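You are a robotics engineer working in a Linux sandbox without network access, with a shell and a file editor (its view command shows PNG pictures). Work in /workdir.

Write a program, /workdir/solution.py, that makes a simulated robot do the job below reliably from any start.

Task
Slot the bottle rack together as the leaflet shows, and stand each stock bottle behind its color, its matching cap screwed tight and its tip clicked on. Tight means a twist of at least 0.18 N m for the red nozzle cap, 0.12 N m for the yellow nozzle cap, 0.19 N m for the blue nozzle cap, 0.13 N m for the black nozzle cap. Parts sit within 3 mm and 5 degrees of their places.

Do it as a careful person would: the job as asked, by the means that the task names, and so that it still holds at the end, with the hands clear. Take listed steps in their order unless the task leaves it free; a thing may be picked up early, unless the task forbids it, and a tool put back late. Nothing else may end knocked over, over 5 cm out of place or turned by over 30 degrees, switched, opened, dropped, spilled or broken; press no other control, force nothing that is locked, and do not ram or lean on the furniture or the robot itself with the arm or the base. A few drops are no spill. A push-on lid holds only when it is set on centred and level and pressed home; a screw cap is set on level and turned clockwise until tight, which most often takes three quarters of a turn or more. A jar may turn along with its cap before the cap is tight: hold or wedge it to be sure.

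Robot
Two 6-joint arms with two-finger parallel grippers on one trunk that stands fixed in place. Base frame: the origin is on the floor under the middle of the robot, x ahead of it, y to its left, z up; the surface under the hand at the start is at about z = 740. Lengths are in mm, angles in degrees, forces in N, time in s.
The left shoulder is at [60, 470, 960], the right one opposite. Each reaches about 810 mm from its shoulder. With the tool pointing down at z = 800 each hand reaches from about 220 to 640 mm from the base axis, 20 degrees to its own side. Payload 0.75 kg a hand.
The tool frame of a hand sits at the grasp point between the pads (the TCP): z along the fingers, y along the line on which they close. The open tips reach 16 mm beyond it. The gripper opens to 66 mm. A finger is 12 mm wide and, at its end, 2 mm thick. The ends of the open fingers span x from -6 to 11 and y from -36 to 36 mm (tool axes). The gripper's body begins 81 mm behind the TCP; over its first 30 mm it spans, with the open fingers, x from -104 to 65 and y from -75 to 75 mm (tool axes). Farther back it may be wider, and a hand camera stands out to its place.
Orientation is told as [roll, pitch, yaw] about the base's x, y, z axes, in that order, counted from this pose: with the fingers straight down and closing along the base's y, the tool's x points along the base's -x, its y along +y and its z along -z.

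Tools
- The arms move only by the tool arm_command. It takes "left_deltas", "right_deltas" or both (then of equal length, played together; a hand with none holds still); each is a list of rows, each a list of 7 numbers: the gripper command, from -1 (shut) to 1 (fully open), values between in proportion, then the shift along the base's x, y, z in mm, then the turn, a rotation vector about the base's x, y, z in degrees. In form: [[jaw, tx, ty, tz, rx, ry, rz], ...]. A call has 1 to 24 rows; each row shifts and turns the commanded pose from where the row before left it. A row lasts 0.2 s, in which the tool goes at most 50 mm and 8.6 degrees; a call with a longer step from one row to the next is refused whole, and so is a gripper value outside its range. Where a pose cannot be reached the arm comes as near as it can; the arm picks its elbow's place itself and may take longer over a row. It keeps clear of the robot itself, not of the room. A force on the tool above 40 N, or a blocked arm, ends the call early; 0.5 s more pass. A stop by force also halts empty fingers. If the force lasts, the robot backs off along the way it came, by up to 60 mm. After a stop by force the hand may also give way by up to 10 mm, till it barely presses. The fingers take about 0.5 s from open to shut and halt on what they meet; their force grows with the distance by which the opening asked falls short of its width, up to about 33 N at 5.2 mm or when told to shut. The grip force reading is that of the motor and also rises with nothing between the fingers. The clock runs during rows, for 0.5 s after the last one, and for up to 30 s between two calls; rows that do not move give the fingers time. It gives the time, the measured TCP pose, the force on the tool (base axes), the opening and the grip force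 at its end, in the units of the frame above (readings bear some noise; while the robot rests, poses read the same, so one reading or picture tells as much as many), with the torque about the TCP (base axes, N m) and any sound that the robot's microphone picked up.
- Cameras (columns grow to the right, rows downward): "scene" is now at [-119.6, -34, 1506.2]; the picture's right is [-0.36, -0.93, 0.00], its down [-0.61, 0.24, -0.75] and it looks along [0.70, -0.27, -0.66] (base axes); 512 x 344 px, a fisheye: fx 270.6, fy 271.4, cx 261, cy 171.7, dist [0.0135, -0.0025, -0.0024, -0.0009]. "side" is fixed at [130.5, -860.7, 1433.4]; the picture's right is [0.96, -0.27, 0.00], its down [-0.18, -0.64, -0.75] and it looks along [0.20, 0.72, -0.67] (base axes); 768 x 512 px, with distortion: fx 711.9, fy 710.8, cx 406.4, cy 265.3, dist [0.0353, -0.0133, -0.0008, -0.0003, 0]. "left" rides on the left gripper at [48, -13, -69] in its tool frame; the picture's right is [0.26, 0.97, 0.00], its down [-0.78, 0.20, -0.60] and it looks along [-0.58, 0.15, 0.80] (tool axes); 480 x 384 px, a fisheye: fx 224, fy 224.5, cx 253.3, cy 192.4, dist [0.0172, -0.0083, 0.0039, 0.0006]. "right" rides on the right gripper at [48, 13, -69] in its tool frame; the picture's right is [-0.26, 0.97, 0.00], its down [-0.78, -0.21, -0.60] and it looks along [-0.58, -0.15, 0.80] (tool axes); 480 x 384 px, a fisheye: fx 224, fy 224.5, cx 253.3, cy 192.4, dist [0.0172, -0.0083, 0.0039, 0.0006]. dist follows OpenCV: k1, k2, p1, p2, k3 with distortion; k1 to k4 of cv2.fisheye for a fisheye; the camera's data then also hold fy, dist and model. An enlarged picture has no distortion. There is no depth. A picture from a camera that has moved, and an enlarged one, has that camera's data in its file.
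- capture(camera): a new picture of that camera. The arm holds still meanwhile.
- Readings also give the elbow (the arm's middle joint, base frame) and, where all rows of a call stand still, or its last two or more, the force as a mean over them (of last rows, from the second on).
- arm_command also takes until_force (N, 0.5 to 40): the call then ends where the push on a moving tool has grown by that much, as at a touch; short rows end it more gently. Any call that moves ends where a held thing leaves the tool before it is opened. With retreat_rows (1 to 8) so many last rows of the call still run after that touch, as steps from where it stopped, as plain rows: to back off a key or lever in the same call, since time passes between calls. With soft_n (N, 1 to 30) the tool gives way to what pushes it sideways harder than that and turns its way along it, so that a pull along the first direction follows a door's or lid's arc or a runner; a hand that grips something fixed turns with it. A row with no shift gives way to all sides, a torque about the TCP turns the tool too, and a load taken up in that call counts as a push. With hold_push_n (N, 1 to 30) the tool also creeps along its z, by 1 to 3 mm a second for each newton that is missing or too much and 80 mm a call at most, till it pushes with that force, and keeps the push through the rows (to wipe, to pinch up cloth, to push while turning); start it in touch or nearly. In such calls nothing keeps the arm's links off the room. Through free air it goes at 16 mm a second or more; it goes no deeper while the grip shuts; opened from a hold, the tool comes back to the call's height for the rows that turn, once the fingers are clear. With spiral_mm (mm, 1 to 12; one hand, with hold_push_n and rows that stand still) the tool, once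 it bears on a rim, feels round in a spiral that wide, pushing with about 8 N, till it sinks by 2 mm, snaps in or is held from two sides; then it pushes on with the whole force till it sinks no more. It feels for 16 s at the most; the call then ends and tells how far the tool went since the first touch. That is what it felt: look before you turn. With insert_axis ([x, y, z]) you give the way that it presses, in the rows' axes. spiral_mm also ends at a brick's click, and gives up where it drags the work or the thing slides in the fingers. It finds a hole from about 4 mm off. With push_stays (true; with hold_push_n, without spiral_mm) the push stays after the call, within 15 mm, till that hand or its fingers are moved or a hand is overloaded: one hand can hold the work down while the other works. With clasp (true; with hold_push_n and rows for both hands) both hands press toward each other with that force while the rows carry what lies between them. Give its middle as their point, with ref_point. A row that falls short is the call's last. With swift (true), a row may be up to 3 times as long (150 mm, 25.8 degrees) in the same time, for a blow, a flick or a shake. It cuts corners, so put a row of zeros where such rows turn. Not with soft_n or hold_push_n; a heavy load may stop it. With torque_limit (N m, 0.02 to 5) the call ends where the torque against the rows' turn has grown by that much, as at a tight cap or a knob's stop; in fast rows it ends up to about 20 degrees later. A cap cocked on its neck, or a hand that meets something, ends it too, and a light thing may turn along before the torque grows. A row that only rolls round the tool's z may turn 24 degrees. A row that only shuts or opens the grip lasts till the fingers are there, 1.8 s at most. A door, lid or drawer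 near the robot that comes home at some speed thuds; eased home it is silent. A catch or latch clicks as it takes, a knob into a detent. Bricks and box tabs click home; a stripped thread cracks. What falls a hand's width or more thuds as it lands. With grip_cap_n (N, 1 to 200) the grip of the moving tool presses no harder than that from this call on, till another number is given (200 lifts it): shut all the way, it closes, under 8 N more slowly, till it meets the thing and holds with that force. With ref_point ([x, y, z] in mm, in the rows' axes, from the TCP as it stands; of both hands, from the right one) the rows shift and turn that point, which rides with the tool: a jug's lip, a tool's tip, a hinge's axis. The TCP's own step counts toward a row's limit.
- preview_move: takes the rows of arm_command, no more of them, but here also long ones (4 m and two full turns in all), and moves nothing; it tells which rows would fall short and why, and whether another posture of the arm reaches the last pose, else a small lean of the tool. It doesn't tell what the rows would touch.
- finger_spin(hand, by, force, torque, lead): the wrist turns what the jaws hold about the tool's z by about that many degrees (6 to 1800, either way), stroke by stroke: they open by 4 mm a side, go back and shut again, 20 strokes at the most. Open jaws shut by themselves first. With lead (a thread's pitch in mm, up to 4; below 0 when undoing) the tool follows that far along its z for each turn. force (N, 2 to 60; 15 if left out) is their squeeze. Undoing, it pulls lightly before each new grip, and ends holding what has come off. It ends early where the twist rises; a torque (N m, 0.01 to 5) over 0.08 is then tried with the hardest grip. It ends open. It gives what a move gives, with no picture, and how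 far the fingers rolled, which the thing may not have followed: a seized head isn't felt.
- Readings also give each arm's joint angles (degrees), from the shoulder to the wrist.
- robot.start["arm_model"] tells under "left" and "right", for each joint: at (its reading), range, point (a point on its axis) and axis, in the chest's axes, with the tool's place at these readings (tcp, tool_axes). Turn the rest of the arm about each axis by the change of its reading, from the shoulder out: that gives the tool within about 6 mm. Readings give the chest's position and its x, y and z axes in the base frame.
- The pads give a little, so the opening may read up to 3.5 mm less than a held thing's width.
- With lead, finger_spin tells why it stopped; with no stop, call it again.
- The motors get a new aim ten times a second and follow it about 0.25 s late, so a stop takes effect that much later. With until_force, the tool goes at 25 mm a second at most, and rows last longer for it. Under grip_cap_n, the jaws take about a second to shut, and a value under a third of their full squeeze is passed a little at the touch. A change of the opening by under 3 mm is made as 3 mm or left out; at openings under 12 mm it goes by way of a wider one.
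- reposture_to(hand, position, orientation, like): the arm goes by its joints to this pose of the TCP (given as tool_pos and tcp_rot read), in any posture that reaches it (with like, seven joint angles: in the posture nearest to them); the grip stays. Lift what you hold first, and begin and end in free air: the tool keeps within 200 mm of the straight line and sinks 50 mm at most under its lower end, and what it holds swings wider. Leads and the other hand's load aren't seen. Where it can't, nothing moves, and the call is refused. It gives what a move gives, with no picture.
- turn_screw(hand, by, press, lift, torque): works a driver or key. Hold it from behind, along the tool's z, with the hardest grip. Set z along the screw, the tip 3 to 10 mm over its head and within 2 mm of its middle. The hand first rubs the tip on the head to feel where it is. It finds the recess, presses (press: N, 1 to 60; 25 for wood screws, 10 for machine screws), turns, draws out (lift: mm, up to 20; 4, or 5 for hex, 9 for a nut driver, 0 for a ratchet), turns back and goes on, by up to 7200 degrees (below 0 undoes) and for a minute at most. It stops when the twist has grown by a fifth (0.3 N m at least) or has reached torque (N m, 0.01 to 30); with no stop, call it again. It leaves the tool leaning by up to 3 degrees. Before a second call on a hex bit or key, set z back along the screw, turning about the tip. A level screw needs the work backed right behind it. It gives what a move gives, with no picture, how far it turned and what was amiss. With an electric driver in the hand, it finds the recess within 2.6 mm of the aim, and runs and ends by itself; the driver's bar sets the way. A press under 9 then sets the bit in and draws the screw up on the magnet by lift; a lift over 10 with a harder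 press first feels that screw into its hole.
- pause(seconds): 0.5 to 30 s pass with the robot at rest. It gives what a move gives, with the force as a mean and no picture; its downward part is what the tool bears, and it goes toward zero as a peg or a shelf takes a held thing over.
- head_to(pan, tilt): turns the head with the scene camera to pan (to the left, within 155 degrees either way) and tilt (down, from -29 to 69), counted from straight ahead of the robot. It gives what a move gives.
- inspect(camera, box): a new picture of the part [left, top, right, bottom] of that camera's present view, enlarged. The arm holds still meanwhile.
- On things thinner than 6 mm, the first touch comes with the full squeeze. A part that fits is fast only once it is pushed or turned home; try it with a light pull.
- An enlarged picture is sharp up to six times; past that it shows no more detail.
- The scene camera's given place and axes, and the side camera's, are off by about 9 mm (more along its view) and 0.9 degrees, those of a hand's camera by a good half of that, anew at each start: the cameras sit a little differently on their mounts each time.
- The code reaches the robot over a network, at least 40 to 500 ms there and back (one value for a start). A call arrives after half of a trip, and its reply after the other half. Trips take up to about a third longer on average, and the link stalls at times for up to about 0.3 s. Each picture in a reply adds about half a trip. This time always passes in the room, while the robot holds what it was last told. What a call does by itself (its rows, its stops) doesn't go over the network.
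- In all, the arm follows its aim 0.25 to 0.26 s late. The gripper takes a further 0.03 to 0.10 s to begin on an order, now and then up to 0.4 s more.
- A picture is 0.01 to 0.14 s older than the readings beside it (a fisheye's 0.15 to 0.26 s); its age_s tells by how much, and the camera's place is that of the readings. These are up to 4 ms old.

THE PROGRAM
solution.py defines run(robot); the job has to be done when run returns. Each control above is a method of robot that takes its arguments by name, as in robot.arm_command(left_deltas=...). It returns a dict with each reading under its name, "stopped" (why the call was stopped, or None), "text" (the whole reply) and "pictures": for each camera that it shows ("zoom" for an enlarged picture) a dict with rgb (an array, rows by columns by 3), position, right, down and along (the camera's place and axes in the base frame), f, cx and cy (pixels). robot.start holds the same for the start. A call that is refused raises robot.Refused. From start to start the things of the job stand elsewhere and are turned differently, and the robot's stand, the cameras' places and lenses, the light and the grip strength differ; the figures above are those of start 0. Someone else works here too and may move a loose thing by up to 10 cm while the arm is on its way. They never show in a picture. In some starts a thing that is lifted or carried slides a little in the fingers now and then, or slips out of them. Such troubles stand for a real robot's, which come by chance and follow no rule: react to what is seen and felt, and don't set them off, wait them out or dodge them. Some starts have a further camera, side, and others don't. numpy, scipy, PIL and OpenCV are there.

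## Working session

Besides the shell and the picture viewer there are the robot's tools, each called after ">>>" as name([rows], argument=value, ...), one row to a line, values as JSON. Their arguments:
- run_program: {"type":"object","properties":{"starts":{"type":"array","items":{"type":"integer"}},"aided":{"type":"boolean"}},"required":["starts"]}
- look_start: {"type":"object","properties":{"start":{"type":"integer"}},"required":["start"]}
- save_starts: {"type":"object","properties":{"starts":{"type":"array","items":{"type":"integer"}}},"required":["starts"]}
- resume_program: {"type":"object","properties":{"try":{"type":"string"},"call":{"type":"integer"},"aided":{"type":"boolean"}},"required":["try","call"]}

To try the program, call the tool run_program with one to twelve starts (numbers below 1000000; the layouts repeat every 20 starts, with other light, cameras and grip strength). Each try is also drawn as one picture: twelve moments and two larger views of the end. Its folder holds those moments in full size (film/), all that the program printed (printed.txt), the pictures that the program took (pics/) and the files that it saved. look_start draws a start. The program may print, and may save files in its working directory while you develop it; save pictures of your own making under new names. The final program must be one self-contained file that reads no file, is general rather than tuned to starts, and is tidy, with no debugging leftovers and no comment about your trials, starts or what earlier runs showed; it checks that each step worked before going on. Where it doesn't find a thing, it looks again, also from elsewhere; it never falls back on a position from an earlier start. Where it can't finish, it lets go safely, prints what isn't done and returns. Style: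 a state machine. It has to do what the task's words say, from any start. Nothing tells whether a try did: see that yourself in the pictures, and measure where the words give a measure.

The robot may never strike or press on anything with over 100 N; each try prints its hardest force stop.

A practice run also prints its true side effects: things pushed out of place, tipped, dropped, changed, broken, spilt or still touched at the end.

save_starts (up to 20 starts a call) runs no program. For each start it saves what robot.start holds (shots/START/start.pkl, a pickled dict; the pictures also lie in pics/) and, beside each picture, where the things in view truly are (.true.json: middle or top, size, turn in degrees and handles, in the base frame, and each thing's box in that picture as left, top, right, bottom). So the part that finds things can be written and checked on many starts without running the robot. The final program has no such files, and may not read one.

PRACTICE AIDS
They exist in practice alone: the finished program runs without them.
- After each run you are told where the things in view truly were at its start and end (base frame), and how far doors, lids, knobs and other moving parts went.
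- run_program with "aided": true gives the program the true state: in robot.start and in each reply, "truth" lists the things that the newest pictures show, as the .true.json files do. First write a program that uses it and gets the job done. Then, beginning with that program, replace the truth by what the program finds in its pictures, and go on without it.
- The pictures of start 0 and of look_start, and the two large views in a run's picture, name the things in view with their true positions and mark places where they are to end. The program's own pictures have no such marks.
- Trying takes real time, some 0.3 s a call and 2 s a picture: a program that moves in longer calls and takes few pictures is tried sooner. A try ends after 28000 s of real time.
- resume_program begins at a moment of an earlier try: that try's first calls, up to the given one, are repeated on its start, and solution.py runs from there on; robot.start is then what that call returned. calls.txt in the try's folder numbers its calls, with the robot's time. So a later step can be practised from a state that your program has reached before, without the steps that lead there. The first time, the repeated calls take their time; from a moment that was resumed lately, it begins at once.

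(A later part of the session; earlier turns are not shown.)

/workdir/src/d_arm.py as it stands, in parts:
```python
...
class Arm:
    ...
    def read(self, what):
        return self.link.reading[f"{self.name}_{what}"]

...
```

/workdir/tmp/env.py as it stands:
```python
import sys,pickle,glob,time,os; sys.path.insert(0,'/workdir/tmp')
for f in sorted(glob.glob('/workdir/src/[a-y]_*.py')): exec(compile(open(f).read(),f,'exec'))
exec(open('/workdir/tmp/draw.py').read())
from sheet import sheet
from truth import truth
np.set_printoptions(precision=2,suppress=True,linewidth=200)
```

```bash
cd /workdir; cat src/i_job.py
```

```text
# ---------------------------------------------------------------- the job

State = enum.Enum("State", "SURVEY CHOOSE FIND EXAMINE SHIFT_RACK TAKE FIT PUT_ASIDE SCREW CHECK INSPECT CENTRE "
                           "RECOVER FINISH DONE")
Step = collections.namedtuple("Step", "title parts host seat")
MOST_TRIES, MOST_TROUBLES = 8, 40


class Job:
    """The state machine. Each state is a method that returns the next state."""

    def __init__(self, robot):
        self.link, self.scene = Link(robot), Scene()
        self.hands, self.head = Hands(self.link, self.scene), Head(self.link)
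        self.planner = self.hands.planner
        self.step = self.part = self.arm = self.trouble = None
        self.doubtful, self.passed, self.places = {self.scene.rail, *self.scene.tips.values()}, set(), []
        self.tries, self.troubles, self.fittings, self.overshoot = collections.Counter(), 0, 0, np.zeros(3)

    def run(self, state=State.SURVEY):
        while state is not State.DONE:
            checkpoint(self, state)  # dev
            try:
                state = getattr(self, state.name.lower())()
            except Trouble as trouble:
                print(f"Trouble: {trouble}")
                self.trouble, self.troubles = trouble, self.troubles + 1
                if state is State.FINISH:
                    state = State.DONE
                else:
                    state = State.RECOVER if self.troubles < MOST_TROUBLES else State.FINISH

    def may_try(self, what, most=MOST_TRIES):
        self.tries[what] += 1
        return self.tries[what] <= most

    def open_steps(self):
        """What is still to do, in the leaflet's order; the cells far from the right arm come first."""
        scene, base, shoulder = self.scene, self.scene.base, self.hands.right.chain.shoulder
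        colours = sorted(COLORS, key=lambda c: base.known and -math.dist(apply(base.T, (CELLS[c], 0, 0)), shoulder))
        taken = [thing.seat[0, 3] for thing in scene.dividers if thing.fast]
        spare = [thing for thing in scene.dividers if not thing.fast]
        steps = [Step(f"slot in divider {k}", spare, base, pose((x, 0, GROOVE_FLOOR), rot_z(90)))
                 for k, x in enumerate(STATIONS, 1) if x not in taken]
        if not scene.rail.fast:
            steps.append(Step("slot in the rail", [scene.rail], base, pose((0, -HALF_SPAN, FLOOR_TOP))))
        steps += [Step(f"stand the {c} bottle in the rack", [scene.bottles[c]], base, pose((CELLS[c], 0, FLOOR_TOP)))
                  for c in colours if not scene.bottles[c].fast]
        steps += [Step(f"set the {c} cap on", [scene.caps[c]], scene.bottles[c], pose((0, 0, LOOSE_CAP)))
                  for c in colours if scene.caps[c].host is None]
        steps += [Step(f"screw the {c} cap tight", [scene.caps[c]], scene.bottles[c], pose((0, 0, TIGHT_CAP)))
                  for c in colours if not scene.caps[c].fast]
        return steps + [Step(f"click the {c} tip on", [scene.tips[c]], scene.caps[c], pose((0, 0, TIP_SEAT)))
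                        for c in colours if not scene.tips[c].fast]

    def survey(self):
        """Finds the parts from the head, and calibrates head and arms against them."""
        scene, head = self.scene, self.head
        for arm in self.hands.arms:
            arm.repost(self.hands.parking(arm))
        view = head.panorama(*HEAD_SPAN)
        for least, thing in itertools.product((0.7, 0.6, 0.5), [scene.base, scene.rail, *scene.bottles.values()]):
            if not thing.known:
                scene.spot(view, view.T, [thing], HEAD_SPAN, (0, 0), least if thing.round else 0.35, rests=slice(1))
        if not scene.base.known:
            raise Trouble("the rack's base is not to be seen")
        scene.table = Table(view, view.T, scene.known)
        scene.spot(view, view.T, scene.dividers, *self.region([scene.rail], 300), 0.4, rests=slice(1))
        scene.table = Table(view, view.T, scene.known)
        for cap in scene.caps.values():
            scene.spot(view, view.T, [cap], *self.region(scene.bottles.values(), 280), 0.5, rests=slice(1))
        marks = scene.known
        survey = Survey([head, *self.hands.arms], marks)
        survey.absorb(head, view, marks)
        for arm, near in ((self.hands.right, scene.caps.values()), (self.hands.left, scene.dividers)):
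            self.calibrate(survey, arm, marks, [thing for thing in near if thing.known] or [scene.base])
        for thing in marks:
            thing.rest(thing.own)
        scene.table = Table(view, head.camera(view), marks)
        for tip in scene.tips.values():
            scene.spot(view, head.camera(view), [tip], *self.region(scene.caps.values(), 170), 0.48)
        self.tries["surveyed"] = 1
        return State.CHOOSE

    @staticmethod
    def region(things, reach):
        centres = [thing.middle for thing in things if thing.known]
        return (centres, reach) if centres else (HEAD_SPAN, (0, 0))

    def calibrate(self, survey, arm, marks, near):
        """Shows the arm's camera the things from several sides."""
        seated, good = False, 0
        sides = [(0, 0, 0), (-110, 0, 0), (0, 25, 60), (0, 25, -60), (100, 0, 0)]
        views = [(near, side) for side in sides] + [([self.scene.base], side) for side in sides]
        for k, (things, side) in enumerate(views):
            T = self.planner.vantage(arm, np.mean([thing.middle for thing in things], 0), 130, *side)
            if T is None or (good >= 6 and k > len(sides)):
                continue
            self.hands.travel(arm, T)
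            view = arm.picture()
            seated = seated or survey.seat_camera(arm, view)
            good += bool(survey.absorb(arm, view, marks, 380))
            note("calibrate", arm.name, k, seated, good, arm.error.round(1), np.sqrt(np.diag(survey.P))[survey.blocks[arm]][:6].round(2))  # dev
        if good < 3:
            raise Trouble(f"the {arm.name} hand's camera could not be calibrated")

    def choose(self):
        """Picks the next step and the part for it. No hand works while a tall thing's place is unknown."""
        scene, steps = self.scene, self.open_steps()
        for self.part in (scene.base, *scene.bottles.values()):
            if not self.part.known:
                return State.FIND
        if not steps:
            return State.INSPECT
        self.step = steps[0]
        misplaced = not scene.base.riders and self.rack_cost() > self.planner.rack_places()[0][0] + 15
        if misplaced and self.may_try("shift", 4):
            return State.SHIFT_RACK
        place = apply(self.step.host.T, self.step.seat[:3, 3])
        self.step.parts.sort(key=lambda part: math.dist(part.middle, place) + 500 * (not part.stands)
                             if part.known else math.inf)
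        self.part = self.step.parts[0]
        if not self.part.known:
            return State.FIND
        if self.part in self.doubtful:
            return State.EXAMINE
        if not self.may_try(self.step.title):
            return State.FINISH
        return State.SCREW if self.part.host is self.step.host and self.part.kind == "cap" else State.TAKE

    def find(self):
        """Looks for the missing part near where it was, then from the head, then all over the table."""
        part, scene = self.part, self.scene
        if not self.may_try(f"find the {part.name}", 14):
            print(f"The {part.name} is nowhere to be found.")
            return State.FINISH
        kin = [thing.middle for thing in scene.known if thing.kind == part.kind and thing.host is None]
        likely = part.last_seen if part.last_seen is not None else np.mean(kin or [TABLE_MIDDLE], 0)
        grid = [vec(x, y, MAT_TOP) for y in (-330, -130, 70, 270, 470) for x in (290, 480)]
        grid.sort(key=lambda at: math.dist(at, likely))
        if not self.search_around(vec(*likely[:2], MAT_TOP), (0, 90, -90)):
            for arm in self.hands.arms:
                self.hands.park(arm)
            view = self.head.panorama(*HEAD_SPAN)
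            from_head = scene.spot(view, self.head.camera(view), [part], HEAD_SPAN, (0, 0), 0.42)
            if not from_head and not any(self.search_around(at, (0,)) for at in grid):
                part.decoys.clear()
                self.tries[f"find the {part.name}"] += 4
                return State.FIND
        return State.EXAMINE

    def search_around(self, centre, spins):
        for arm in self.hands.look_down_on(centre, 190, spins):
            view = arm.picture()
            if self.scene.spot(view, arm.camera(view), [self.part], [centre], 190, 0.45, [arm.fingers()]):
                return True
        return False

    def examine(self):
        self.hands.examine(self.part)
        self.doubtful.discard(self.part)
        return State.CHOOSE

    def rack_cost(self):
        T = self.scene.base.T
        return float(self.planner.rack_costs(T[0, 3:], T[1, 3:], vec(heading(T[:3, 0])))[0])

    def shift_rack(self):
        """Moves the base to where both arms can work on it."""
        base, options = self.scene.base, []
        for cost, goal in self.planner.rack_places():
            if options and cost > min(option[0] for option in options):
                break
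            way = self.planner.sweep(base.T, goal)
            plan = way and self.planner.grasp(base, [goal], way)
            if plan:
                turning = abs(wrap(heading(goal[:3, 0]) - heading(base.T[:3, 0])))
                options.append((cost + 0.3 * plan.cost + 0.06 * turning, plan, way))
        if options:
            _, plan, way = min(options, key=lambda option: option[0])
            self.arm, self.part = plan.arm, base
            note("rack", plan.arm.name, plan.goal[:3, 3], heading(plan.goal[:3, 0]), plan.cost, min(o[0] for o in options), self.rack_cost())  # dev
            if self.hands.take(base, plan):
                self.hands.carry_base(plan.arm, way)
        return State.CHOOSE

    def take(self):
        """Takes a part that can go straight to its place, or else one that has to be turned or passed on first."""
        goal = self.step.host.T @ self.step.seat
        parts = [part for part in self.step.parts if part.known]
        for rest, self.part in itertools.product([None] + self.part.rests()[:1 + self.part.round], parts):
            for self.places in [[]] if rest is None else filter(None, self.planner.stopovers(self.part, rest, goal)):
                plan = self.planner.grasp(self.part, self.places or [goal])
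                if plan:
                    self.arm, self.fittings = plan.arm, 0
                    note("plan", self.part.name, len(self.places), plan.arm.name, round(plan.cost, 1), plan.width, plan.arm.solve(self.part.T @ plan.spin @ inv(plan.grip)).round(), plan.arm.solve(plan.goal @ inv(plan.grip)).round(), round(angle_between(plan.grip[:3, 2], -UP)))  # dev
                    if not self.hands.take(self.part, plan):
                        return State.CHOOSE
                    return State.PUT_ASIDE if self.places else State.FIT
        raise Lost(parts[0], "can't be taken as it lies")

    def fit(self):
        hands, arm, (_, _, host, seat) = self.hands, self.arm, self.step
        self.fittings += 1
        if self.part.kind == "bottle":
            hands.stand_in(arm, seat)
        elif self.part.kind == "cap":
            hands.set_on(arm, host, seat)
        elif self.part.kind == "tip":
            hands.click_on(arm, host, seat)
        elif self.part.kind == "rail":
            hands.slot_rail(arm, seat)
        else:
            hands.slot_divider(arm, seat)
        return State.CHECK

    def put_aside(self):
        self.doubtful |= {self.arm.held} & {self.scene.rail}
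        self.hands.put_aside(self.arm, self.places)
        return State.CHOOSE

    def screw(self):
        self.arm = self.hands.left
        screwing = Screwing(self.hands, self.part)
        screwing.take_places()
        if screwing.in_cell:
            screwing.tighten_in_cell(screwing.run_down())
            return State.CHECK
        screwing.tighten_aloft(screwing.run_down())
        self.part.fasten(self.step.seat)
        self.step, self.part, self.fittings = self.open_steps()[0], screwing.bottle, 0
        return State.FIT

    def check(self):
        """Looks whether the part just left sits in its place. A click or a tight thread tells more than a picture."""
        part, seat = self.part, self.step.seat
        if not self.hands.review(part, self.arm):
            raise Lost(part)
        felt = part.kind == "tip" or seat[2, 3] == TIGHT_CAP
        if not part.round and not self.sits(part, seat):
            part.seat = shifted(seat, (part.seat - seat)[:3, 3] * UP)
            self.hands.measure_height(part)
        if not (self.sits(part, seat) or felt):
            part.rest(part.T)
            raise Trouble(f"the {part.name} does not sit in its place")
        if felt or part.kind != "cap":
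            part.fasten(seat)
        else:
            part.seat = seat
        return State.CHOOSE

    @staticmethod
    def sits(part, seat):
        miss, tilt = part.seat[:3, 3] - seat[:3, 3], angle_between(part.seat[:3, 2], UP)
        note("check", part.name, miss.round(1), round(tilt, 1))  # dev
        return np.abs(miss).max() < (4.0 if part.round else 2.5) and tilt < (8 if part.round else 3)

    def inspect(self):
        """Looks each finished bottle over once more."""
        self.arm = self.hands.left
        self.hands.park(self.hands.right)
        for colour in [colour for colour in COLORS if colour not in self.passed]:
            self.part = self.scene.caps[colour]
            capping = Capping(self.hands, self.part)
            capping.arrive()
            if not self.hands.review(self.scene.tips[colour], self.arm):
                raise Lost(self.scene.tips[colour])
            note("inspect", colour, (capping.astray @ self.scene.base.T[:3, :3]).round(1))  # dev
            audit(self, colour)  # dev
            if np.linalg.norm(capping.astray) > 1.7 and self.may_try(f"centre {colour}", 4):
                return State.CENTRE
            self.passed.add(colour)
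        return State.FINISH

    def centre(self):
        capping = Capping(self.hands, self.part)
        capping.centre(self.overshoot)
        self.overshoot = self.overshoot + 0.5 * capping.astray
        return State.INSPECT

    def recover(self):
        """Gets the hands clear and the picture of things right after a trouble."""
        if not self.tries["surveyed"]:
            return State.SURVEY if self.may_try("survey", 2) else State.FINISH
        for arm in reversed(self.hands.arms):
            if arm.held and not arm.grips:
                print(f"The {arm.held.name} has slipped from the fingers.")
                arm.held.last_seen, arm.held = arm.load[:3, 3], None
            if arm.tool()[2, 3] < 1000:
                self.hands.withdraw(arm)
                with contextlib.suppress(Trouble):
                    arm.repost(arm.tool(), arm.q)
        lost = self.trouble.thing if isinstance(self.trouble, Lost) else None
        if self.arm and self.arm.held:
            if not self.may_try(self.step.title):
                return State.FINISH
            hopeful = self.fittings in (1, 2) and not isinstance(self.trouble, (Lost, Awkward))
            return State.FIT if hopeful and self.part is not self.scene.base else State.PUT_ASIDE
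        if lost and lost.known and (lost.host is None or not self.hands.review(lost)):
            lost.forget()
        return State.CHOOSE

    def finish(self):
        """Tells what is left undone, puts down what is still held and takes the hands away."""
        steps = self.open_steps()
        print("Not done: " + "; ".join(step.title for step in steps) if steps else "The rack is together and filled.")
        if self.tries["surveyed"]:
            for arm in self.hands.arms:
                if arm.held:
                    self.hands.put_aside(arm)
            for arm in reversed(self.hands.arms):
                self.hands.park(arm)
        return State.DONE


def run(robot):
    return develop(robot)  # dev
    Job(robot).run()
```

```bash
cd /workdir; cat tmp/st.py; cat exp/dev.py; cat tmp/t2.py; ls runs | tail -26 | tr '\n' ' '; ls runs/051_start324 | head -40 | tr '\n' ' '
```

```text
exec(open('/workdir/tmp/env.py').read())
exec(open('/workdir/exp/dev.py').read())
def note(*a): print(*a)
def seen(*a): pass
def load_state(path):
    name,d=pickle.load(open(path,'rb'))
    class P: start=d['start']; Refused=KeyError
    job=Job(P); restore(job,d); return job
def picture_of(run,n,cam):
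    import json
    f=[g for g in glob.glob('/workdir/runs/%s/pics/*_%s.json'%(run,cam)) if int(os.path.basename(g).split('_')[0])==n][0]
    d=json.load(open(f)); d['rgb']=cv2.imread(f[:-4]+'png')[:,:,::-1]; return d
def run_pictures(run):
    """call number -> picture"""
    import json
    calls=[l.split() for l in open('/workdir/runs/%s/calls.txt'%run)]
    shots=[int(c[0]) for c in calls if c[3] in('capture','inspect')]
    files=sorted([g for g in glob.glob('/workdir/runs/%s/pics/*.json'%run) if not os.path.basename(g).startswith('000') and 'true' not in g],key=lambda g:int(os.path.basename(g).split('_')[0]))
    return dict(zip(shots[-len(files):],files))
def read_picture(f):
    import json
    d=json.load(open(f)); d['rgb']=cv2.imread(f[:-4]+'png')[:,:,::-1]; return d
def place_arm(job,arm,view,opening=66):
    T=view.T@inv(arm.mount); q=arm.chain.solve(T)
    job.link.reading=dict(job.link.reading); r=job.link.reading
    r[arm.name+'_tool_pos']=T[:3,3]; r[arm.name+'_tcp_rot']=pose_angles(T); r[arm.name+'_joint angles']=np.insert(q,2,0); r[arm.name+'_opening']=opening


import pickle, time, io, base64, zlib, traceback
np.set_printoptions(precision=2, suppress=True, linewidth=220)
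DEV = dict(calls=0, n=0, clock=0, log=None, resume=None, stop=None, sounds=[])
def note(*a):
    if DEV['log'] is None: DEV['log'] = open('log.txt', 'w')
    print('[%d %.0f]' % (DEV['calls'], DEV['clock']), *a, file=DEV['log'], flush=True)
def heard(link, control, reply):
    DEV['calls'] += 1; DEV['clock'] = reply.get('clock', DEV['clock'])
    DEV['truth'] = reply.get('truth') or DEV.get('truth')
    extra = {k: v for k, v in reply.items() if not k.startswith(('left', 'right', 'chest', 'head', 'clock', 'text', 'pictures', 'truth', 'stops so far')) and v}
    if extra: note('   REPLY', control, extra)
    lines = [l for l in reply.get('text', '').split('\n') if any(w in l.lower() for w in ('click', 'thud', 'crack', 'sound', 'heard', 'short'))]
    if lines: note('   TEXT', lines)
def dev_overlay(view, camera, bodies, k=2):
    im = cv2.resize(view.rgb[:, :, ::-1], None, fx=k, fy=k, interpolation=cv2.INTER_CUBIC)
    for i, b in enumerate(bodies):
        if b.spread is None: continue
        e = visible_edges(view, camera, bodies, i)
        if not len(e['local']): continue
        uv = view.project(apply(inv(camera) @ b.T, e['local']))
        sc, pl = edge_evidence(view, uv, e, 3); ok = ((sc > 0.1) & (abs(pl) < 1.5)).any(1)
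        for (u, v), o in zip((uv + .5) * k - .5, ok): cv2.circle(im, (int(round(u)), int(round(v))), 1, (0, 255, 0) if o else (255, 0, 255), -1)
    return im
def seen(scene, arm, view, best, expected, chain, fits):
    camera, bodies, free, slid = best
    s = ' | '.join('%s %.2f/%d %s' % (t.name, b.agreement, b.seen, deviation(expected @ inv(camera) @ b.T, t.T).round(1)) for t, b in zip(chain, free))
    if arm.held: s += ' | HELD %.2f/%d %s' % (free[-1].agreement, free[-1].seen, deviation(arm.eye() @ inv(camera) @ free[-1].T, arm.first_grip).round(1)) + ' SLID' * slid
    note('  look', s, [round(matched(f[2])) for f in fits])
    cv2.imwrite('o%04d.jpg' % DEV['calls'], dev_overlay(view, camera, bodies), [cv2.IMWRITE_JPEG_QUALITY, 85])
def truths():
    t = DEV.get('truth') or []
    return t.get('things', t) if isinstance(t, dict) else t
def compare(scene, arm, chain):
    """held thing's middle relative to the host: estimate minus truth, in the rack's axes"""
    if not (truths() and arm.held and chain): return
    def true(thing, at):
        c = [vec(*x['centre']) for x in truths() if x.get('centre') and thing.kind in x['name'].split() and (not thing.colour or thing.colour in x['name'])]
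        c = [p for p in c if np.linalg.norm(p - at) < 25]
        return min(c, key=lambda p: np.linalg.norm(p - at)) if c else None
    a, b = apply(arm.load, arm.held.shape.middle), chain[-1].middle
    A, B = true(arm.held, a), true(chain[-1], b)
    if A is not None and B is not None:
        first = apply(arm.tool() @ arm.first_grip, arm.held.shape.middle)
        note('  BIAS', arm.held.kind, (((a - b) - (A - B)) @ scene.base.T[:3, :3]).round(1), (((first - b) - (A - B)) @ scene.base.T[:3, :3]).round(1))
def audit(job, colour):
    t = {x['name']: x for x in truths()}
    b, r = t.get('bottle rack base'), t.get(colour + ' stock bottle')
    if b and r:
        B = job.scene.base.T; yaw = b['yaw'] + 180 * round(wrap(heading(B[:3, 0]) - b['yaw']) / 180)
        note('  TRUE', colour, ((vec(*r['centre']) - b['centre']) @ rot_z(yaw) - (CELLS[colour], 0, 34)).round(1))
def moved(arm, before, old, aims, path, way, touching):
    with open('moves.pkl', 'ab') as f: pickle.dump((DEV['calls'], arm.name, arm.held and arm.held.kind, touching, before, old, np.array(aims), path[-1], arm.q, arm.drift.copy(), way), f)
def plain(job):
    T = job.scene.things; ix = lambda t: None if t is None else T.index(t)
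    things = [dict(own=t.own, resting=t.resting, host=ix(t.host), seat=t.seat, last_seen=t.last_seen, fast=t.fast) for t in T]
    arms = [dict({k: v for k, v in a.__dict__.items() if k not in ('link', 'chain', 'held', 'fitting')}, held=ix(a.held)) for a in job.hands.arms]
    tb = job.scene.table
    return dict(things=things, arms=arms, head=(job.head.error, job.head.cast), table=tb and (np.packbits(tb.bare), tb.bare.shape, tb.far), part=ix(job.part),
                arm=job.arm and job.arm.name, step=job.step and (job.step.title, [ix(p) for p in job.step.parts], ix(job.step.host), job.step.seat),
                tries=dict(job.tries), doubtful=[ix(t) for t in job.doubtful], calls=DEV['calls'], start=DEV['start'])
def restore(job, d):
    T = job.scene.things; th = lambda i: None if i is None else T[i]
    for t, s in zip(T, d['things']):
        t.__dict__.update(s); t.host = th(s['host'])
        if t.host: t.host.riders.append(t)
    for a, s in zip(job.hands.arms, d['arms']): a.__dict__.update(s); a.held = th(s['held']); a.first_grip = s.get('first_grip', s.get('grip'))
    job.head.error, job.head.cast = d['head']
    if d['table']:
        tb = job.scene.table = Table.__new__(Table); bits, shape, tb.far = d['table']
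        tb.bare = np.unpackbits(bits)[:shape[0] * shape[1]].reshape(shape) > 0
        tb.space = tb.CELL * (cv2.distanceTransform(np.pad(tb.bare, 1).astype(np.uint8), cv2.DIST_L2, 5)[1:-1, 1:-1] - 0.5)
    job.part = th(d['part']); job.arm = d['arm'] and getattr(job.hands, d['arm']); job.tries.update(d.get('tries', {'surveyed': 1})); job.doubtful = {T[i] for i in d['doubtful']}
    if d['step']: job.step = Step(d['step'][0], [T[i] for i in d['step'][1]], th(d['step'][2]), pose((0, 0, TIGHT_CAP)) if d['step'][3] is None else d['step'][3])
    DEV['calls'] = d['calls']
class Enough(Exception): pass
def checkpoint(job, state):
    note('STATE', state.name, job.step.title if job.step and state.name != 'CHOOSE' else '', job.trouble if state.name == 'RECOVER' else '')
    if state.name != 'RECOVER': pickle.dump((state.name, plain(job)), open('state_%04d.pkl' % DEV['calls'], 'wb'))
    if DEV['stop'] and DEV['stop'](job, state): raise Enough
def slim(start):
    out = {k: v for k, v in start.items() if k not in ('truth', 'pictures', 'text')}
    out['pictures'] = {k: dict(p, rgb=p['rgb'][::8, ::8].copy()) for k, p in start['pictures'].items() if k != 'side'}
    return out
def develop(robot):
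    state = State.SURVEY
    if DEV['resume']:
        class Proxy:
            def __getattr__(s, k): return getattr(robot, k)
        here = np.r_[robot.start['left_tool_pos'], robot.start['right_tool_pos']]
        name, d = pickle.loads(zlib.decompress(base64.b64decode(DEV['resume'])))
        p = Proxy(); p.start = DEV['start'] = d['start']; job = Job(p); job.link.reading = robot.start; restore(job, d); state = State[name]
    else:
        DEV['start'] = slim(robot.start); job = Job(robot)
    try: experiment(job, state) if 'experiment' in globals() else job.run(state)
    except Enough: pass
    except Exception: note(traceback.format_exc()); print(traceback.format_exc()[-600:])
    note('END')
Thing.peg=None
exec(open('/workdir/tmp/st.py').read())
def note(*a): pass
import re
for run in sys.argv[1:]:
    log=open(f'/workdir/runs/{run}/log.txt').read()
    call=int(re.search(r'\[(\d+) \d+\] STATE TAKE click',log).group(1))
    job=load_state(f'/workdir/runs/{run}/state_{call:04d}.pkl'); pl=job.planner; sc=job.scene
    out=[]
    for c in COLORS:
        tip=sc.tips[c]
        if not tip.known: continue
        goal=sc.caps[c].T@pose((0,0,TIP_SEAT)); own=tip.own; res=[]
        for tip.own in pl.free_places(tip,tip.rests()[1]):
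            p=pl.grasp(tip,[goal])
            if p:
                up=p.grip[:3,2]; res.append((round(p.cost),p.arm.name[0],round(math.degrees(math.atan2(up[0],-up[2])))))
        tip.own=own; out.append(f'{c} {len(res)} {sorted(res)[:2]}')
    print(run,' | '.join(out),flush=True)
049_start286 049_start294 050_start269 050_start279 050_start283 050_start301 050_start304 050_start307 050_start310 050_start312 050_start313 050_start316 050_start318 050_start323 051_start316 051_start324 051_start325 051_start326 051_start327 051_start328 051_start329 051_start330 051_start331 051_start332 051_start333 051_start334 calls.txt film film.png log.txt moves.pkl o0043.jpg o0047.jpg o0050.jpg o0052.jpg o0065.jpg o0067.jpg o0069.jpg o0077.jpg o0079.jpg o0087.jpg o0094.jpg o0101.jpg o0103.jpg o0108.jpg o0110.jpg o0116.jpg o0118.jpg o0123.jpg o0129.jpg o0137.jpg o0139.jpg o0141.jpg o0143.jpg o0148.jpg o0150.jpg o0159.jpg o0161.jpg o0167.jpg o0173.jpg o0180.jpg o0182.jpg o0187.jpg o0189.jpg o0195.jpg o0197.jpg 
```

```bash
cd /workdir; grep -n "base" runs/051_start324/log.txt | head -30; echo; cat runs/05[01]_start*/log.txt | grep -o "base [0-9]*/[0-9.]*" | head -3; sed -n 1,60p runs/051_start323/log.txt | cut -c1-200
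```

```text
2:[10 8] spot base [(0.78, [536.0, 82.0, 740.0], 1)]
41:[47 131]   look base 0.66/440 [17.7 14.7  0.5  0.  -0.2  2.4] [-73, 113]
45:[50 136]   look base 0.74/531 [ 0.2  0.2 -0.   0.  -0.2  0. ] [180]
46:[52 138]   look base 0.72/532 [ 0.  -0.2  0.1  0.  -0.3 -0.1] [169]
47:[56 143]   shut base 5.4 33.1
48:[65 156]   look base 0.76/470 [ 0.  -1.4 -0.2 -0.2 -0.1  0.2] [170]
56:[77 173]   look base 0.77/448 [ 0.9  0.1 -0.8 -0.  -0.2  0.1] | HELD 0.94/72 [-0.1  0.1 -2.1 -0.3  2.1 -0.4] [204]
58:[79 176]   look base 0.68/511 [ 0.1 -0.5 -0.7 -0.1 -0.3 -0. ] | HELD 0.96/73 [-0.2  0.1 -2.1 -0.3  2.  -0.4] [184, 179]
64:[87 186]   look base 0.71/447 [ 0.5 -1.7 -1.9 -0.3 -0.1 -0.2] | HELD 0.73/73 [-1.1  0.1 -1.8 -0.2  0.9 -0.5] [154, 164, 157]
71:[94 200]   look base 0.72/386 [-0.7  2.  -0.2 -0.3 -0.2  0. ] | HELD 0.51/72 [-1.6  0.1 -1.2 -0.2  0.3 -0.4] [130, 118]
75:[101 209]   look base 0.77/473 [ 0.1  0.  -0.7 -0.1 -0.1  0.1] | divider 0.57/68 [-0.2  0.1 -7.  -0.2  0.5  0. ] [186, 183]
77:[103 215]   look base 0.53/220 [-0.1 -0.1 -0.1 -0.4 -0.1 -0. ] | divider 0.88/103 [ 0.7 -0.4 -3.4 -0.7  0.5  0.1] [78, 78]
87:[116 235]   look base 0.73/443 [ 0.2  0.1 -0.5 -0.1 -0.3  0. ] | HELD 0.97/87 [ 0.8 -0.2 -1.2 -0.1  0.9 -0.1] [197]
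89:[118 238]   look base 0.62/471 [ 0.2 -0.2 -0.4 -0.2 -0.3 -0.1] | HELD 0.90/88 [ 1.1 -0.2 -1.8 -0.2  1.1 -0.2] [145, 142, 147]
95:[123 246]   look base 0.67/400 [-0.1  0.1 -0.  -0.2 -0.2 -0. ] | HELD 0.81/85 [ 1.3 -0.1 -1.8 -0.3  1.2 -0.2] [141, 148, 145]
101:[129 259]   look base 0.67/358 [-0.2  0.3 -0.2 -0.3 -0.3  0. ] | HELD 0.84/87 [ 0.5 -0.1 -1.5 -0.2  0.5 -0.1] [134, 128, 128]
106:[137 270]   look base 0.66/425 [ 0.2  0.1 -0.1 -0.1 -0.4  0.2] | divider 0.47/80 [-0.5  0.5 -3.7 -0.7 -1.7 -0.3] [117, 95]
107:[139 272]   look base 0.74/324 [-0.1 -0.1 -0.5 -0.1 -0.2 -0.2] | divider 0.46/69 [ 0.1 -0.3 -2.1 -0.  -0.6 -0.5] [96, 115]
108:[141 276]   look base 0.55/210 [-1.3 -0.2 -1.   0.  -0.3 -0.7] | divider 0.65/72 [-0.6 -1.7 -5.   3.2 -2.9 -0.5] [50, 35]
110:[143 279]   look base 0.56/233 [ 1.1 -0.  -0.3 -0.3  0.1  0.9] | divider 0.82/107 [-0.4  1.4 -5.2 -0.5 -0.2  0.7] [82, 79]
120:[159 303]   look base 0.67/466 [ 0.4  0.1 -0.3 -0.1 -0.3 -0.1] | HELD 0.92/86 [ 0.8 -0.3 -2.1 -0.   1.1 -0.2] [171, 174]
122:[161 306]   look base 0.60/466 [-0.1 -0.  -0.2 -0.2 -0.3 -0.2] | HELD 0.93/86 [ 0.6 -0.2 -1.8 -0.1  0.8 -0.1] [140, 142]
128:[167 314]   look base 0.68/404 [ 0.1  0.2 -0.1 -0.2 -0.3  0.2] | HELD 0.83/87 [ 1.1 -0.2 -1.7 -0.1  1.2 -0.1] [151, 149, 151]
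134:[173 326]   look base 0.68/360 [-0.3  0.3  0.2 -0.2 -0.3  0. ] | HELD 0.86/85 [ 1.3 -0.2 -1.3 -0.1  1.5 -0.2] [139, 141, 127]
138:[180 336]   look base 0.66/433 [ 0.1 -0.8 -0.4 -0.3 -0.2 -0.1] | divider 0.55/75 [ 0.2 -0.8 -7.6 -0.4  0.4 -0.3] [125, 100]
140:[182 341]   look base 0.53/224 [-0.4  0.3 -0.2 -0.4 -0.   0.1] | divider 0.88/105 [ 0.4  0.1 -2.9 -0.7  0.4  0.1] [78, 76]
150:[195 362]   look base 0.72/429 [ 0.2  0.2 -0.2 -0.2 -0.2  0. ] | HELD 0.94/84 [ 1.1 -0.3 -2.  -0.1  1.1 -0.2] [183]
152:[197 364]   look base 0.61/467 [ 0.2 -0.3 -0.3 -0.2 -0.3 -0. ] | HELD 0.94/86 [ 1.3 -0.2 -2.  -0.2  1.2 -0.2] [143, 143]
158:[202 372]   look base 0.66/412 [-0.3  0.5  0.  -0.2 -0.2  0.1] | HELD 0.82/85 [ 1.  -0.3 -1.9 -0.2  0.8 -0.2] [142, 145, 148]
164:[208 384]   look base 0.67/353 [ 0.2 -0.1 -0.2 -0.3 -0.2 -0. ] | HELD 0.87/86 [ 1.6 -0.4 -2.  -0.1  1.4 -0.3] [137, 136, 132]
sed: can't read runs/051_start323/log.txt: No such file or directory
```

```bash
cd /workdir; cat > tmp/b1.py <<'E'
import re,glob,numpy as np
for f in sorted(glob.glob('runs/05[01]_start*/log.txt')):
    L=open(f).read()
    a=np.array([(float(x),int(n),int(c)) for c,x,n in re.findall(r'\[(\d+) \d+\]   look base ([\d.]+)/(\d+)',L)])
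    e=a[a[:,2]<80]
    print(f[5:17],len(a),'pct',np.percentile(a[:,0],[0,5,25,50]).round(2),'<.8:',(a[:,0]<.8).sum(),'first',e[:5,0])
E
python tmp/b1.py; grep -n "def matched" -A3 src/*.py | head; grep -n "PITCH" src/*.py | head; grep -n "def snugness" -A16 src/c_vision.py
```

```text
050_start269 141 pct [0.67 0.7  0.77 0.84] <.8: 46 first [0.96 0.95 0.98 0.94 0.94]
050_start279 158 pct [0.54 0.66 0.76 0.83] <.8: 56 first [0.96 0.95 0.96 0.94 0.93]
050_start283 136 pct [0.   0.72 0.78 0.81] <.8: 52 first [0.97 0.92 0.97 0.93 0.91]
050_start301 139 pct [0.71 0.74 0.81 0.88] <.8: 29 first [0.97 0.96 0.96 0.97 0.95]
050_start304 151 pct [0.7  0.76 0.8  0.84] <.8: 38 first [0.95 0.95 0.97]
050_start307 130 pct [0.66 0.71 0.78 0.84] <.8: 40 first [0.98 0.96 0.98 0.94 0.95]
050_start310 156 pct [0.59 0.68 0.73 0.79] <.8: 81 first [0.95 0.9  0.95 0.94 0.94]
050_start312 143 pct [0.7  0.73 0.8  0.86] <.8: 35 first [0.98 0.96 0.98 0.94 0.94]
050_start313 156 pct [0.53 0.7  0.8  0.83] <.8: 39 first [0.96 0.91 0.98 0.95 0.96]
050_start316 121 pct [0.57 0.72 0.79 0.85] <.8: 32 first [0.98 0.96 0.99 0.94 0.95]
050_start318 142 pct [0.69 0.72 0.8  0.84] <.8: 35 first [0.93 0.95 0.94 0.94 0.93]
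050_start323 139 pct [0.   0.61 0.74 0.78] <.8: 81 first [0.96 0.9  0.95 0.9  0.85]
051_start316 136 pct [0.64 0.74 0.8  0.86] <.8: 32 first [0.98 0.96 0.98 0.94 0.95]
051_start324 60 pct [0.5  0.55 0.61 0.67] <.8: 60 first [0.66 0.74 0.72 0.76 0.77]
051_start325 156 pct [0.   0.58 0.79 0.85] <.8: 43 first [0.99 0.95 0.98 0.95 0.96]
051_start326 151 pct [0.71 0.77 0.84 0.87] <.8: 16 first [0.98 0.94 0.95 0.94 0.94]
051_start327 141 pct [0.72 0.78 0.84 0.87] <.8: 12 first [0.98 0.95 0.98 0.97 0.94]
051_start328 133 pct [0.67 0.73 0.79 0.83] <.8: 36 first [0.97 0.94 0.97 0.93 0.89]
051_start329 134 pct [0.7  0.75 0.81 0.85] <.8: 27 first [0.97 0.95 0.98 0.97 0.94]
051_start330 150 pct [0.46 0.69 0.77 0.85] <.8: 54 first [0.98 0.94 0.97 0.92 0.95]
051_start331 150 pct [0.68 0.71 0.78 0.85] <.8: 57 first [0.95 0.93 0.97 0.96 0.94]
051_start332 161 pct [0.7  0.78 0.85 0.88] <.8: 11 first [0.98 0.96 0.98 0.91 0.93]
051_start333 140 pct [0.48 0.72 0.79 0.85] <.8: 38 first [0.96 0.91 0.98 0.92 0.95]
051_start334 141 pct [0.68 0.7  0.77 0.83] <.8: 45 first [0.97 0.96 0.95 0.95 0.94]
src/e_world.py:204:def matched(bodies):
src/e_world.py-205-    return sum(body.seen * (body.agreement - 0.4) for body in bodies if body.spread is not None)
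src/e_world.py-206-
src/e_world.py-207-
src/b_shapes.py:197:PITCH, SLOT, HALF_SPAN = 57.0, 6.8, 28.5
src/b_shapes.py:199:STATIONS = [PITCH * k for k in range(-2, 3)]
src/b_shapes.py:200:CELLS = {name: PITCH * (k - 1.5) for k, name in enumerate(COLORS)}
217:def snugness(view, camera, bodies, index):
218-    """How finely a body's edges lie on those in the view, from 0 to 1."""
219-    edges = visible_edges(view, camera, bodies, index, spacing=1.5)
220-    if not len(edges["local"]):
221-        return 0.0
222-    score, place = edge_evidence(view, view.project(apply(inv(camera) @ bodies[index].T, edges["local"])), edges, 3)
223-    return float((np.exp(-0.5 * (place / 0.6) ** 2) * (score > 0.1)).max(1).mean())
224-
225-
226-def skew_rows(gradient, arm):
227-    """Derivative of gradient . dP for a shift (mm) and a turn (degrees) with lever `arm`."""
228-    return np.c_[gradient, np.radians(np.cross(arm, gradient))]
229-
230-
231-def nudged(T, step, pivot):
232-    R = turn(step[3:])
233-    return pose(pivot + R @ (T[:3, 3] - pivot) + step[:3], R @ T[:3, :3])
```

```bash
cd /workdir; cat > tmp/b2.py <<'E'
import re,glob,numpy as np
for f in sorted(glob.glob('runs/05[01]_start*/log.txt')):
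    L=open(f).read().split('\n'); last=None
    for i,l in enumerate(L):
        if ' STATE ' in l:
            if last is not None and ('TAKE' in L[last] or 'SHIFT' in L[last]) and 'CHOOSE' in l and not any('shut' in x for x in L[last:i]):
                print(f[5:17],L[i-1][:130])
            last=i
E
python tmp/b2.py; grep -n "class Lost" -B4 -A10 src/*.py | cut -d- -f2- | head -40; grep -h "RECOVER" runs/05[01]_start*/log.txt | sed 's/.*RECOVER//' | sed 's/red\|blue\|black\|yellow/X/g; s/divider [0-9]/divider/' | sort | uniq -c | sort -rn
```

```text
051_start324 [47 131]   look base 0.66/440 [17.7 14.7  0.5  0.  -0.2  2.4] [-73, 113]
051_start325 [1114 1833]   look yellow tip 0.93/28 [-19.1  -0.5   0.1   0.    0.  180. ] [15]
051_start328 [242 379]   look divider 0.98/92 [  0.8   0.2   0.5  -0.1  -0.  179.6] [53]
051_start329 [123 257]   look divider 0.93/83 [ -0.8  -0.5   0.6   0.1   0.1 179.8] [44]
16-class Trouble(Exception):
17-    """A step did not work out; the state machine decides what to do next."""
18-
19-
src/d_arm.py:20:class Lost(Trouble):
21-    """A thing is not where it was thought to be."""
22-
23-    def __init__(self, thing, how="is not where it was"):
24-        super().__init__(f"the {thing.name} {how}")
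25-        self.thing = thing
26-
27-
28-class Awkward(Trouble):
29-    """The thing in the hand has to be put down and taken anew."""
30-
      8  slot in divider the divider does not sit in its place
      5  click the X tip on the base is not where it was
      3  click the X tip on the X tip does not go into its place
      2  slot in divider the divider's notch does not catch the wall
      2  click the X tip on the X tip does not click on
      1  slot in divider the divider can't be taken as it lies
      1  set the X cap on the X cap is not where it was
```

```bash
cd /workdir; grep -n "yellow" runs/051_start325/log.txt | grep -n "STATE\|plan" | sed -n 1,60p | cut -c1-170; awk '/STATE FIT click the yellow/{c++} c==2' runs/051_start325/log.txt | head -70 | cut -c1-190
```

```text
4:284:[340 596] STATE TAKE stand the yellow bottle in the rack 
5:285:[340 596] plan yellow bottle 0 right 21.0 26.0 [ 25.  51.  57.  42.  73. -96.] [58. 56. 47.  4. 38. -5.] 40
9:289:[354 617] STATE FIT stand the yellow bottle in the rack 
10:299:[370 641] STATE CHECK stand the yellow bottle in the rack 
13:362:[461 785] STATE TAKE set the yellow cap on 
14:363:[461 785] plan yellow cap 0 right 13.2 32.4 [ 39.  58.  61. -14.  99. 162.] [58. 55. 46.  3. 39. -5.] 40
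18:367:[476 810] STATE FIT set the yellow cap on 
22:377:[494 840] STATE CHECK set the yellow cap on 
25:460:[676 1131] STATE SCREW screw the yellow cap tight 
39:483:[744 1233] STATE CHECK screw the yellow cap tight 
42:575:[907 1489] STATE EXAMINE click the yellow tip on 
45:580:[911 1502] STATE TAKE click the yellow tip on 
46:581:[911 1502] plan yellow tip 10 right 12.9 12.5 [ 47.  28. 112.  -0.  40. -35.] [60. 53. 63. -0. 64. 15.] 90
50:586:[925 1530] STATE PUT_ASIDE click the yellow tip on 
52:590:[934 1544] STATE TAKE click the yellow tip on 
53:591:[934 1544] plan yellow tip 0 left 21.0 12.5 [60. 54. 62. -2. 64. 59.] [ 67.  61.  64. -79. 108. 126.] 90
57:596:[953 1580] STATE FIT click the yellow tip on 
67:639:[1009 1658] STATE RECOVER click the yellow tip on the yellow tip does not go into its place
68:640:[1011 1661] STATE FIT click the yellow tip on 
76:680:[1062 1736] STATE RECOVER click the yellow tip on the yellow tip does not click on
77:681:[1064 1739] STATE PUT_ASIDE click the yellow tip on 
79:710:[1112 1828] STATE TAKE click the yellow tip on 
80:711:[1112 1828] plan yellow tip 0 left 22.2 12.5 [  62.   53.   65.   -2.   62. -120.] [ 66.  62.  62. -79. 108. 125.] 90
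82:714:[1115 1835] STATE TAKE click the yellow tip on 
83:715:[1115 1835] plan yellow tip 0 left 21.0 12.5 [61. 54. 62. -2. 63. 59.] [ 66.  62.  62. -79. 108. 125.] 90
87:720:[1126 1856] STATE FIT click the yellow tip on 
97:763:[1180 1928] STATE RECOVER click the yellow tip on the yellow tip does not go into its place
98:764:[1182 1931] STATE FIT click the yellow tip on 
108:807:[1240 2012] STATE RECOVER click the yellow tip on the yellow tip does not go into its place
109:808:[1242 2015] STATE FIT click the yellow tip on 
115:838:[1275 2060] STATE RECOVER click the yellow tip on the yellow tip does not click on
116:839:[1277 2063] STATE FINISH click the yellow tip on 
[1011 1661] STATE FIT click the yellow tip on 
[1014 1673]   look base 0.00/0 [-0.6 -1.2  0.9 -0.1  0.1 -0.1] | yellow bottle 0.89/6 [-0.7 -1.6  1.3 -0.4  0.5 -0.1] | yellow cap 0.86/94 [ 0.2 -1.1  2.1 -0.9  0.9 -0.1] | HELD 0.81/31 [ 0.
[1014 1673]   BIAS tip [ 1.2  4.8 -0.1] [1.2 4.4 0. ]
[1015 1676]   go 22.0 [-0.2  0.2 20.3  0.   0.4 -0.3] [-10.6, 2.8, 2.8]
[1016 1676]   look base 0.60/15 [-0.1  1.5  0.3  0.1 -0.2 -0.5] | yellow bottle 0.92/46 [ 1.1 -0.1  1.3  0.2 -0.6 -0.5] | yellow cap 0.75/92 [ 0.5 -0.1  1.6 -1.   0.4 -0.5] | HELD 0.78/32 [ 
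[1016 1676]   BIAS tip [0.9 3.8 0.8] [0.9 3.5 0.9]
[1021 1682]   hover [-0.2  0.1 18.9 -0.   0.4  0.1]
[1022 1684]   go 8.0 [ 0.1  2.5 16.3  1.  -0.4  0.1] [-10.2, 3.7, 9.5]
[1023 1686]   go 22.0 [ 0.3  0.6 21.2 -0.2  0.1  0.1] [9.5, -4.3, -5.2]
[1024 1686]   look base 0.77/13 [ 0.2  0.5  0.2  0.1 -0.2  0. ] | yellow bottle 0.96/41 [ 0.4 -0.2  0.9  0.2 -0.9  0. ] | yellow cap 0.75/93 [-0.5 -0.3  1.5 -1.   0.   0. ] | HELD 0.87/31 [ 
[1024 1686]   BIAS tip [-0.2  3.1  0.4] [-0.   3.   0.6]
[1025 1688]   hover [-0.2 -0.1 20.5 -0.   0.1 -0.2]
[1026 1690]   go 8.0 [-0.5  2.5 16.6  1.  -0.4  0.2] [-9.3, 3.7, 9.0]
[1027 1691]   go 22.0 al2.0 ac0.0 [ 1.6  0.8 21.8  0.   0.3  0. ] [9.7, -3.2, -5.1]
[1028 1691]   look base 0.73/11 [ 0.  -0.3  0.6 -0.1 -0.2 -0.1] | yellow bottle 0.80/41 [ 0.2 -0.7  1.2 -0.2 -0.8 -0.1] | yellow cap 0.74/97 [-0.8 -0.1  1.8 -0.9  0.5 -0.1] | HELD 0.90/31 [ 
[1028 1691]   BIAS tip [0.1 3.5 0.6] [0.2 3.6 0.8]
[1029 1693]   hover [ 2.1 -0.1 20.4 -0.1  0.4  0.3]
[1030 1696]   go 8.0 al2.0 ac0.0 [ 1.6  2.4 16.1  1.1 -0.1  0.1] [-7.1, 3.9, 9.3]
[1031 1697]   go 22.0 al-2.0 ac0.0 [-0.7 -0.3 22.8  0.1  0.2 -0.3] [11.0, -4.6, -5.1]
[1032 1697]   look base 0.50/8 [ 0.  -0.3  0.7 -0.1 -0.1 -0.1] | yellow bottle 0.80/37 [ 0.1 -0.4  1.3 -0.2 -0.7 -0.1] | yellow cap 0.73/91 [-0.6  0.3  1.8 -1.1  0.8 -0.1] | HELD 0.90/31 [ 0
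[1032 1697]   BIAS tip [-0.   3.9  1. ] [0.2 3.9 1.2]
[1036 1702]   hover [-2.3  0.  20.6  0.2  0.  -0.2]
[1037 1704]   go 8.0 al-2.0 ac0.0 [-2.6  2.3 16.1  1.1 -0.6  0.3] [-9.8, 3.4, 9.6]
[1038 1706]   go 22.0 al1.0 ac1.7 [ 1.2  2.2 21.8 -0.2 -0.1  0.3] [7.7, -2.9, -5.8]
[1039 1706]   look base 0.78/9 [ 0.7  0.2  0.4 -0.  -0.2 -0.2] | yellow bottle 0.94/37 [ 0.5 -0.2  1.1 -0.3 -1.1 -0.2] | yellow cap 0.71/95 [-0.7  0.5  1.8 -1.6  0.5 -0.2] | HELD 0.90/29 [-0
[1039 1706]   BIAS tip [0.7 5.7 1.8] [0.7 5.7 1.8]
[1045 1713]   hover [ 0.4  1.8 20.8  0.1  0.1 -0.1]
[1046 1715]   go 8.0 al1.0 ac1.7 [ 0.5  4.6 16.9  1.  -0.8  0.4] [-9.0, 4.4, 9.8]
[1047 1716]   go 22.0 al-1.0 ac-1.7 [-0.3 -2.4 21.3  0.1 -0.3  0.1] [11.8, -5.0, -5.1]
[1048 1716]   look base 0.62/13 [-0.7  1.   0.7  0.  -0.1  0.1] | yellow bottle 0.88/52 [-0.8  0.8  1.5  0.2 -0.4  0.1] | yellow cap 0.74/90 [-1.4  0.8  1.7 -0.5  1.   0.1] | HELD 0.83/29 [ 
[1048 1716]   BIAS tip [1.1 6.1 1.4] [1.3 6.4 1.4]
[1054 1724]   hover [-1.2 -1.5 20.1  0.2  0.1  0.3]
[1055 1726]   go 8.0 al-1.0 ac-1.7 [-1.3 -2.1  7.  -0.3  0.  -0. ] [-9.9, 3.0, 3.7]
[1056 1727]   go 2 [-0.7 -0.4  2.4 -0.2  0.  -0. ] [-10.5, 4.5, 4.6]
[1057 1729]   press 4 [ 0.6  1.3  2.5 -0.  -0.9  0.6] [5.5, -0.1, 7.2]
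[1058 1730]   press 8 [ 0.9  2.1  2.7  0.  -1.   0.8] [1.3, 0.3, 10.3]
[1059 1731]   press 12 [ 0.9  2.7  2.6  0.1 -1.1  1. ] [0.7, 1.7, 12.6]
[1060 1733]   press 16 [ 1.2  3.7  2.2  0.1 -1.6  1.3] [-2.0, 3.0, 16.4]
[1061 1734]   press 21 [-2.6  3.5 -1.5 -0.3 -2.   1.9] [2.7, 2.6, 16.1]
[1062 1736]   press 26 [-4.6  4.1 -5.1 -0.4 -2.   2.7] [-2.1, 6.7, 22.1]
[1062 1736] STATE RECOVER click the yellow tip on the yellow tip does not click on
[1064 1739] STATE PUT_ASIDE click the yellow tip on 
[1065 1739]   look  | HELD 0.56/25 [-3.1 -0.1 -1.3  0.  -1.1 -0. ] [4, 8]
[1074 1758]   look yellow tip 0.88/24 [  16.8   -1.4   -0.4    0.    -0.  -179.6] [11]
[1074 1758] STATE CHOOSE  
[1074 1758] STATE EXAMINE click the blue tip on 
[1079 1773] spot blue tip [(0.82, [343.0, -123.0, 748.0], 1)]
[1080 1773]   look blue tip 1.00/18 [ 0.2  0.3 -0.2 -0.  -0.1  0. ] [11]
[1080 1773] STATE CHOOSE  
[1080 1773] STATE TAKE click the blue tip on 
[1080 1773] plan blue tip 0 left 8.8 12.5 [66. 61. 48. -6. 45.  6.] [ 39.  13. 112.  22.  37. -55.] 25
[1085 1791]   look blue tip 1.00/28 [ 0.  -1.8  0.5  0.  -0.  -0. ] [17]
[1087 1793]   look blue tip 1.00/31 [-0.4  1.   0.4  0.   0.   0. ] [19]
[1095 1802]   shut blue tip 11.5 33.0
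[1097 1806] STATE FIT click the blue tip on 
[1099 1808]   look base 0.87/254 [ 0.4 -1.2  0.5 -0.3  0.3  0.8] | blue bottle 0.72/33 [-0.2 -1.1  0.7  0.6  0.3  0.8] | blue cap 0.92/74 [ 0.2 -2.3  0.8  1.5  0.4  0.8] | HELD 1.00/24 [-0.6
[1100 1812]   go 22.0 [ 0.   1.9 22.6  0.1 -0.3 -0. ] [2.1, -0.6, 2.9]
[1101 1812]   look base 0.85/247 [ 0.1 -0.1  0.4 -0.3  0.3 -0. ] | blue bottle 0.72/36 [ 0.2 -0.6  0.8 -0.   0.1 -0. ] | blue cap 0.83/84 [ 0.3 -0.8  1.1 -0.  -0.1 -0. ] | HELD 0.96/24 [-0.8
[1102 1815]   hover [ 0.3 -0.  19.5  0.1  0.4 -0.1]
[1103 1817]   go 8.0 [ 0.2  1.8 10.7  0.3 -0.3  0.4] [-0.4, -0.3, 5.3]
[1104 1818]   go 2 [ 1.5  2.1  6.7  0.5 -0.7  0.5] [0.1, 0.1, 8.4]
[1105 1820]   press 4 [ 1.8  0.3  4.7  0.2 -0.8 -0.1] [0.9, 0.2, 10.7]
[1106 1821]    REPLY arm_command {'heard': 'snap'}
[1106 1821]    TEXT ['heard: snap']
[1106 1821]   press 8 [ 0.3 -1.   0.5 -0.3 -0.2 -0. ] [2.4, -1.1, 11.4]
[1110 1825]   look base 0.88/240 [-0.2  0.2  0.3 -0.3  0.3 -0. ] | blue bottle 0.71/39 [ 0.6  0.1  0.8 -0.1  0.3 -0. ] | blue cap 0.85/60 [ 0.9  0.1  1.2 -0.3  0.2 -0. ] | blue tip 1.00/29 [
[1111 1828] STATE CHECK click the blue tip on 
[1112 1828]   look base 0.86/246 [-0.3 -0.1  0.4 -0.3  0.3 -0. ] | blue bottle 0.72/34 [ 0.  -0.   0.8 -0.1  0.2 -0. ] | blue cap 0.81/54 [ 0.2 -0.1  1.1 -0.1  0.3 -0. ] | blue tip 0.88/26 [
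[1112 1828] check blue tip [0.3 0.1 0.6] 2.8
[1112 1828] STATE CHOOSE  
```

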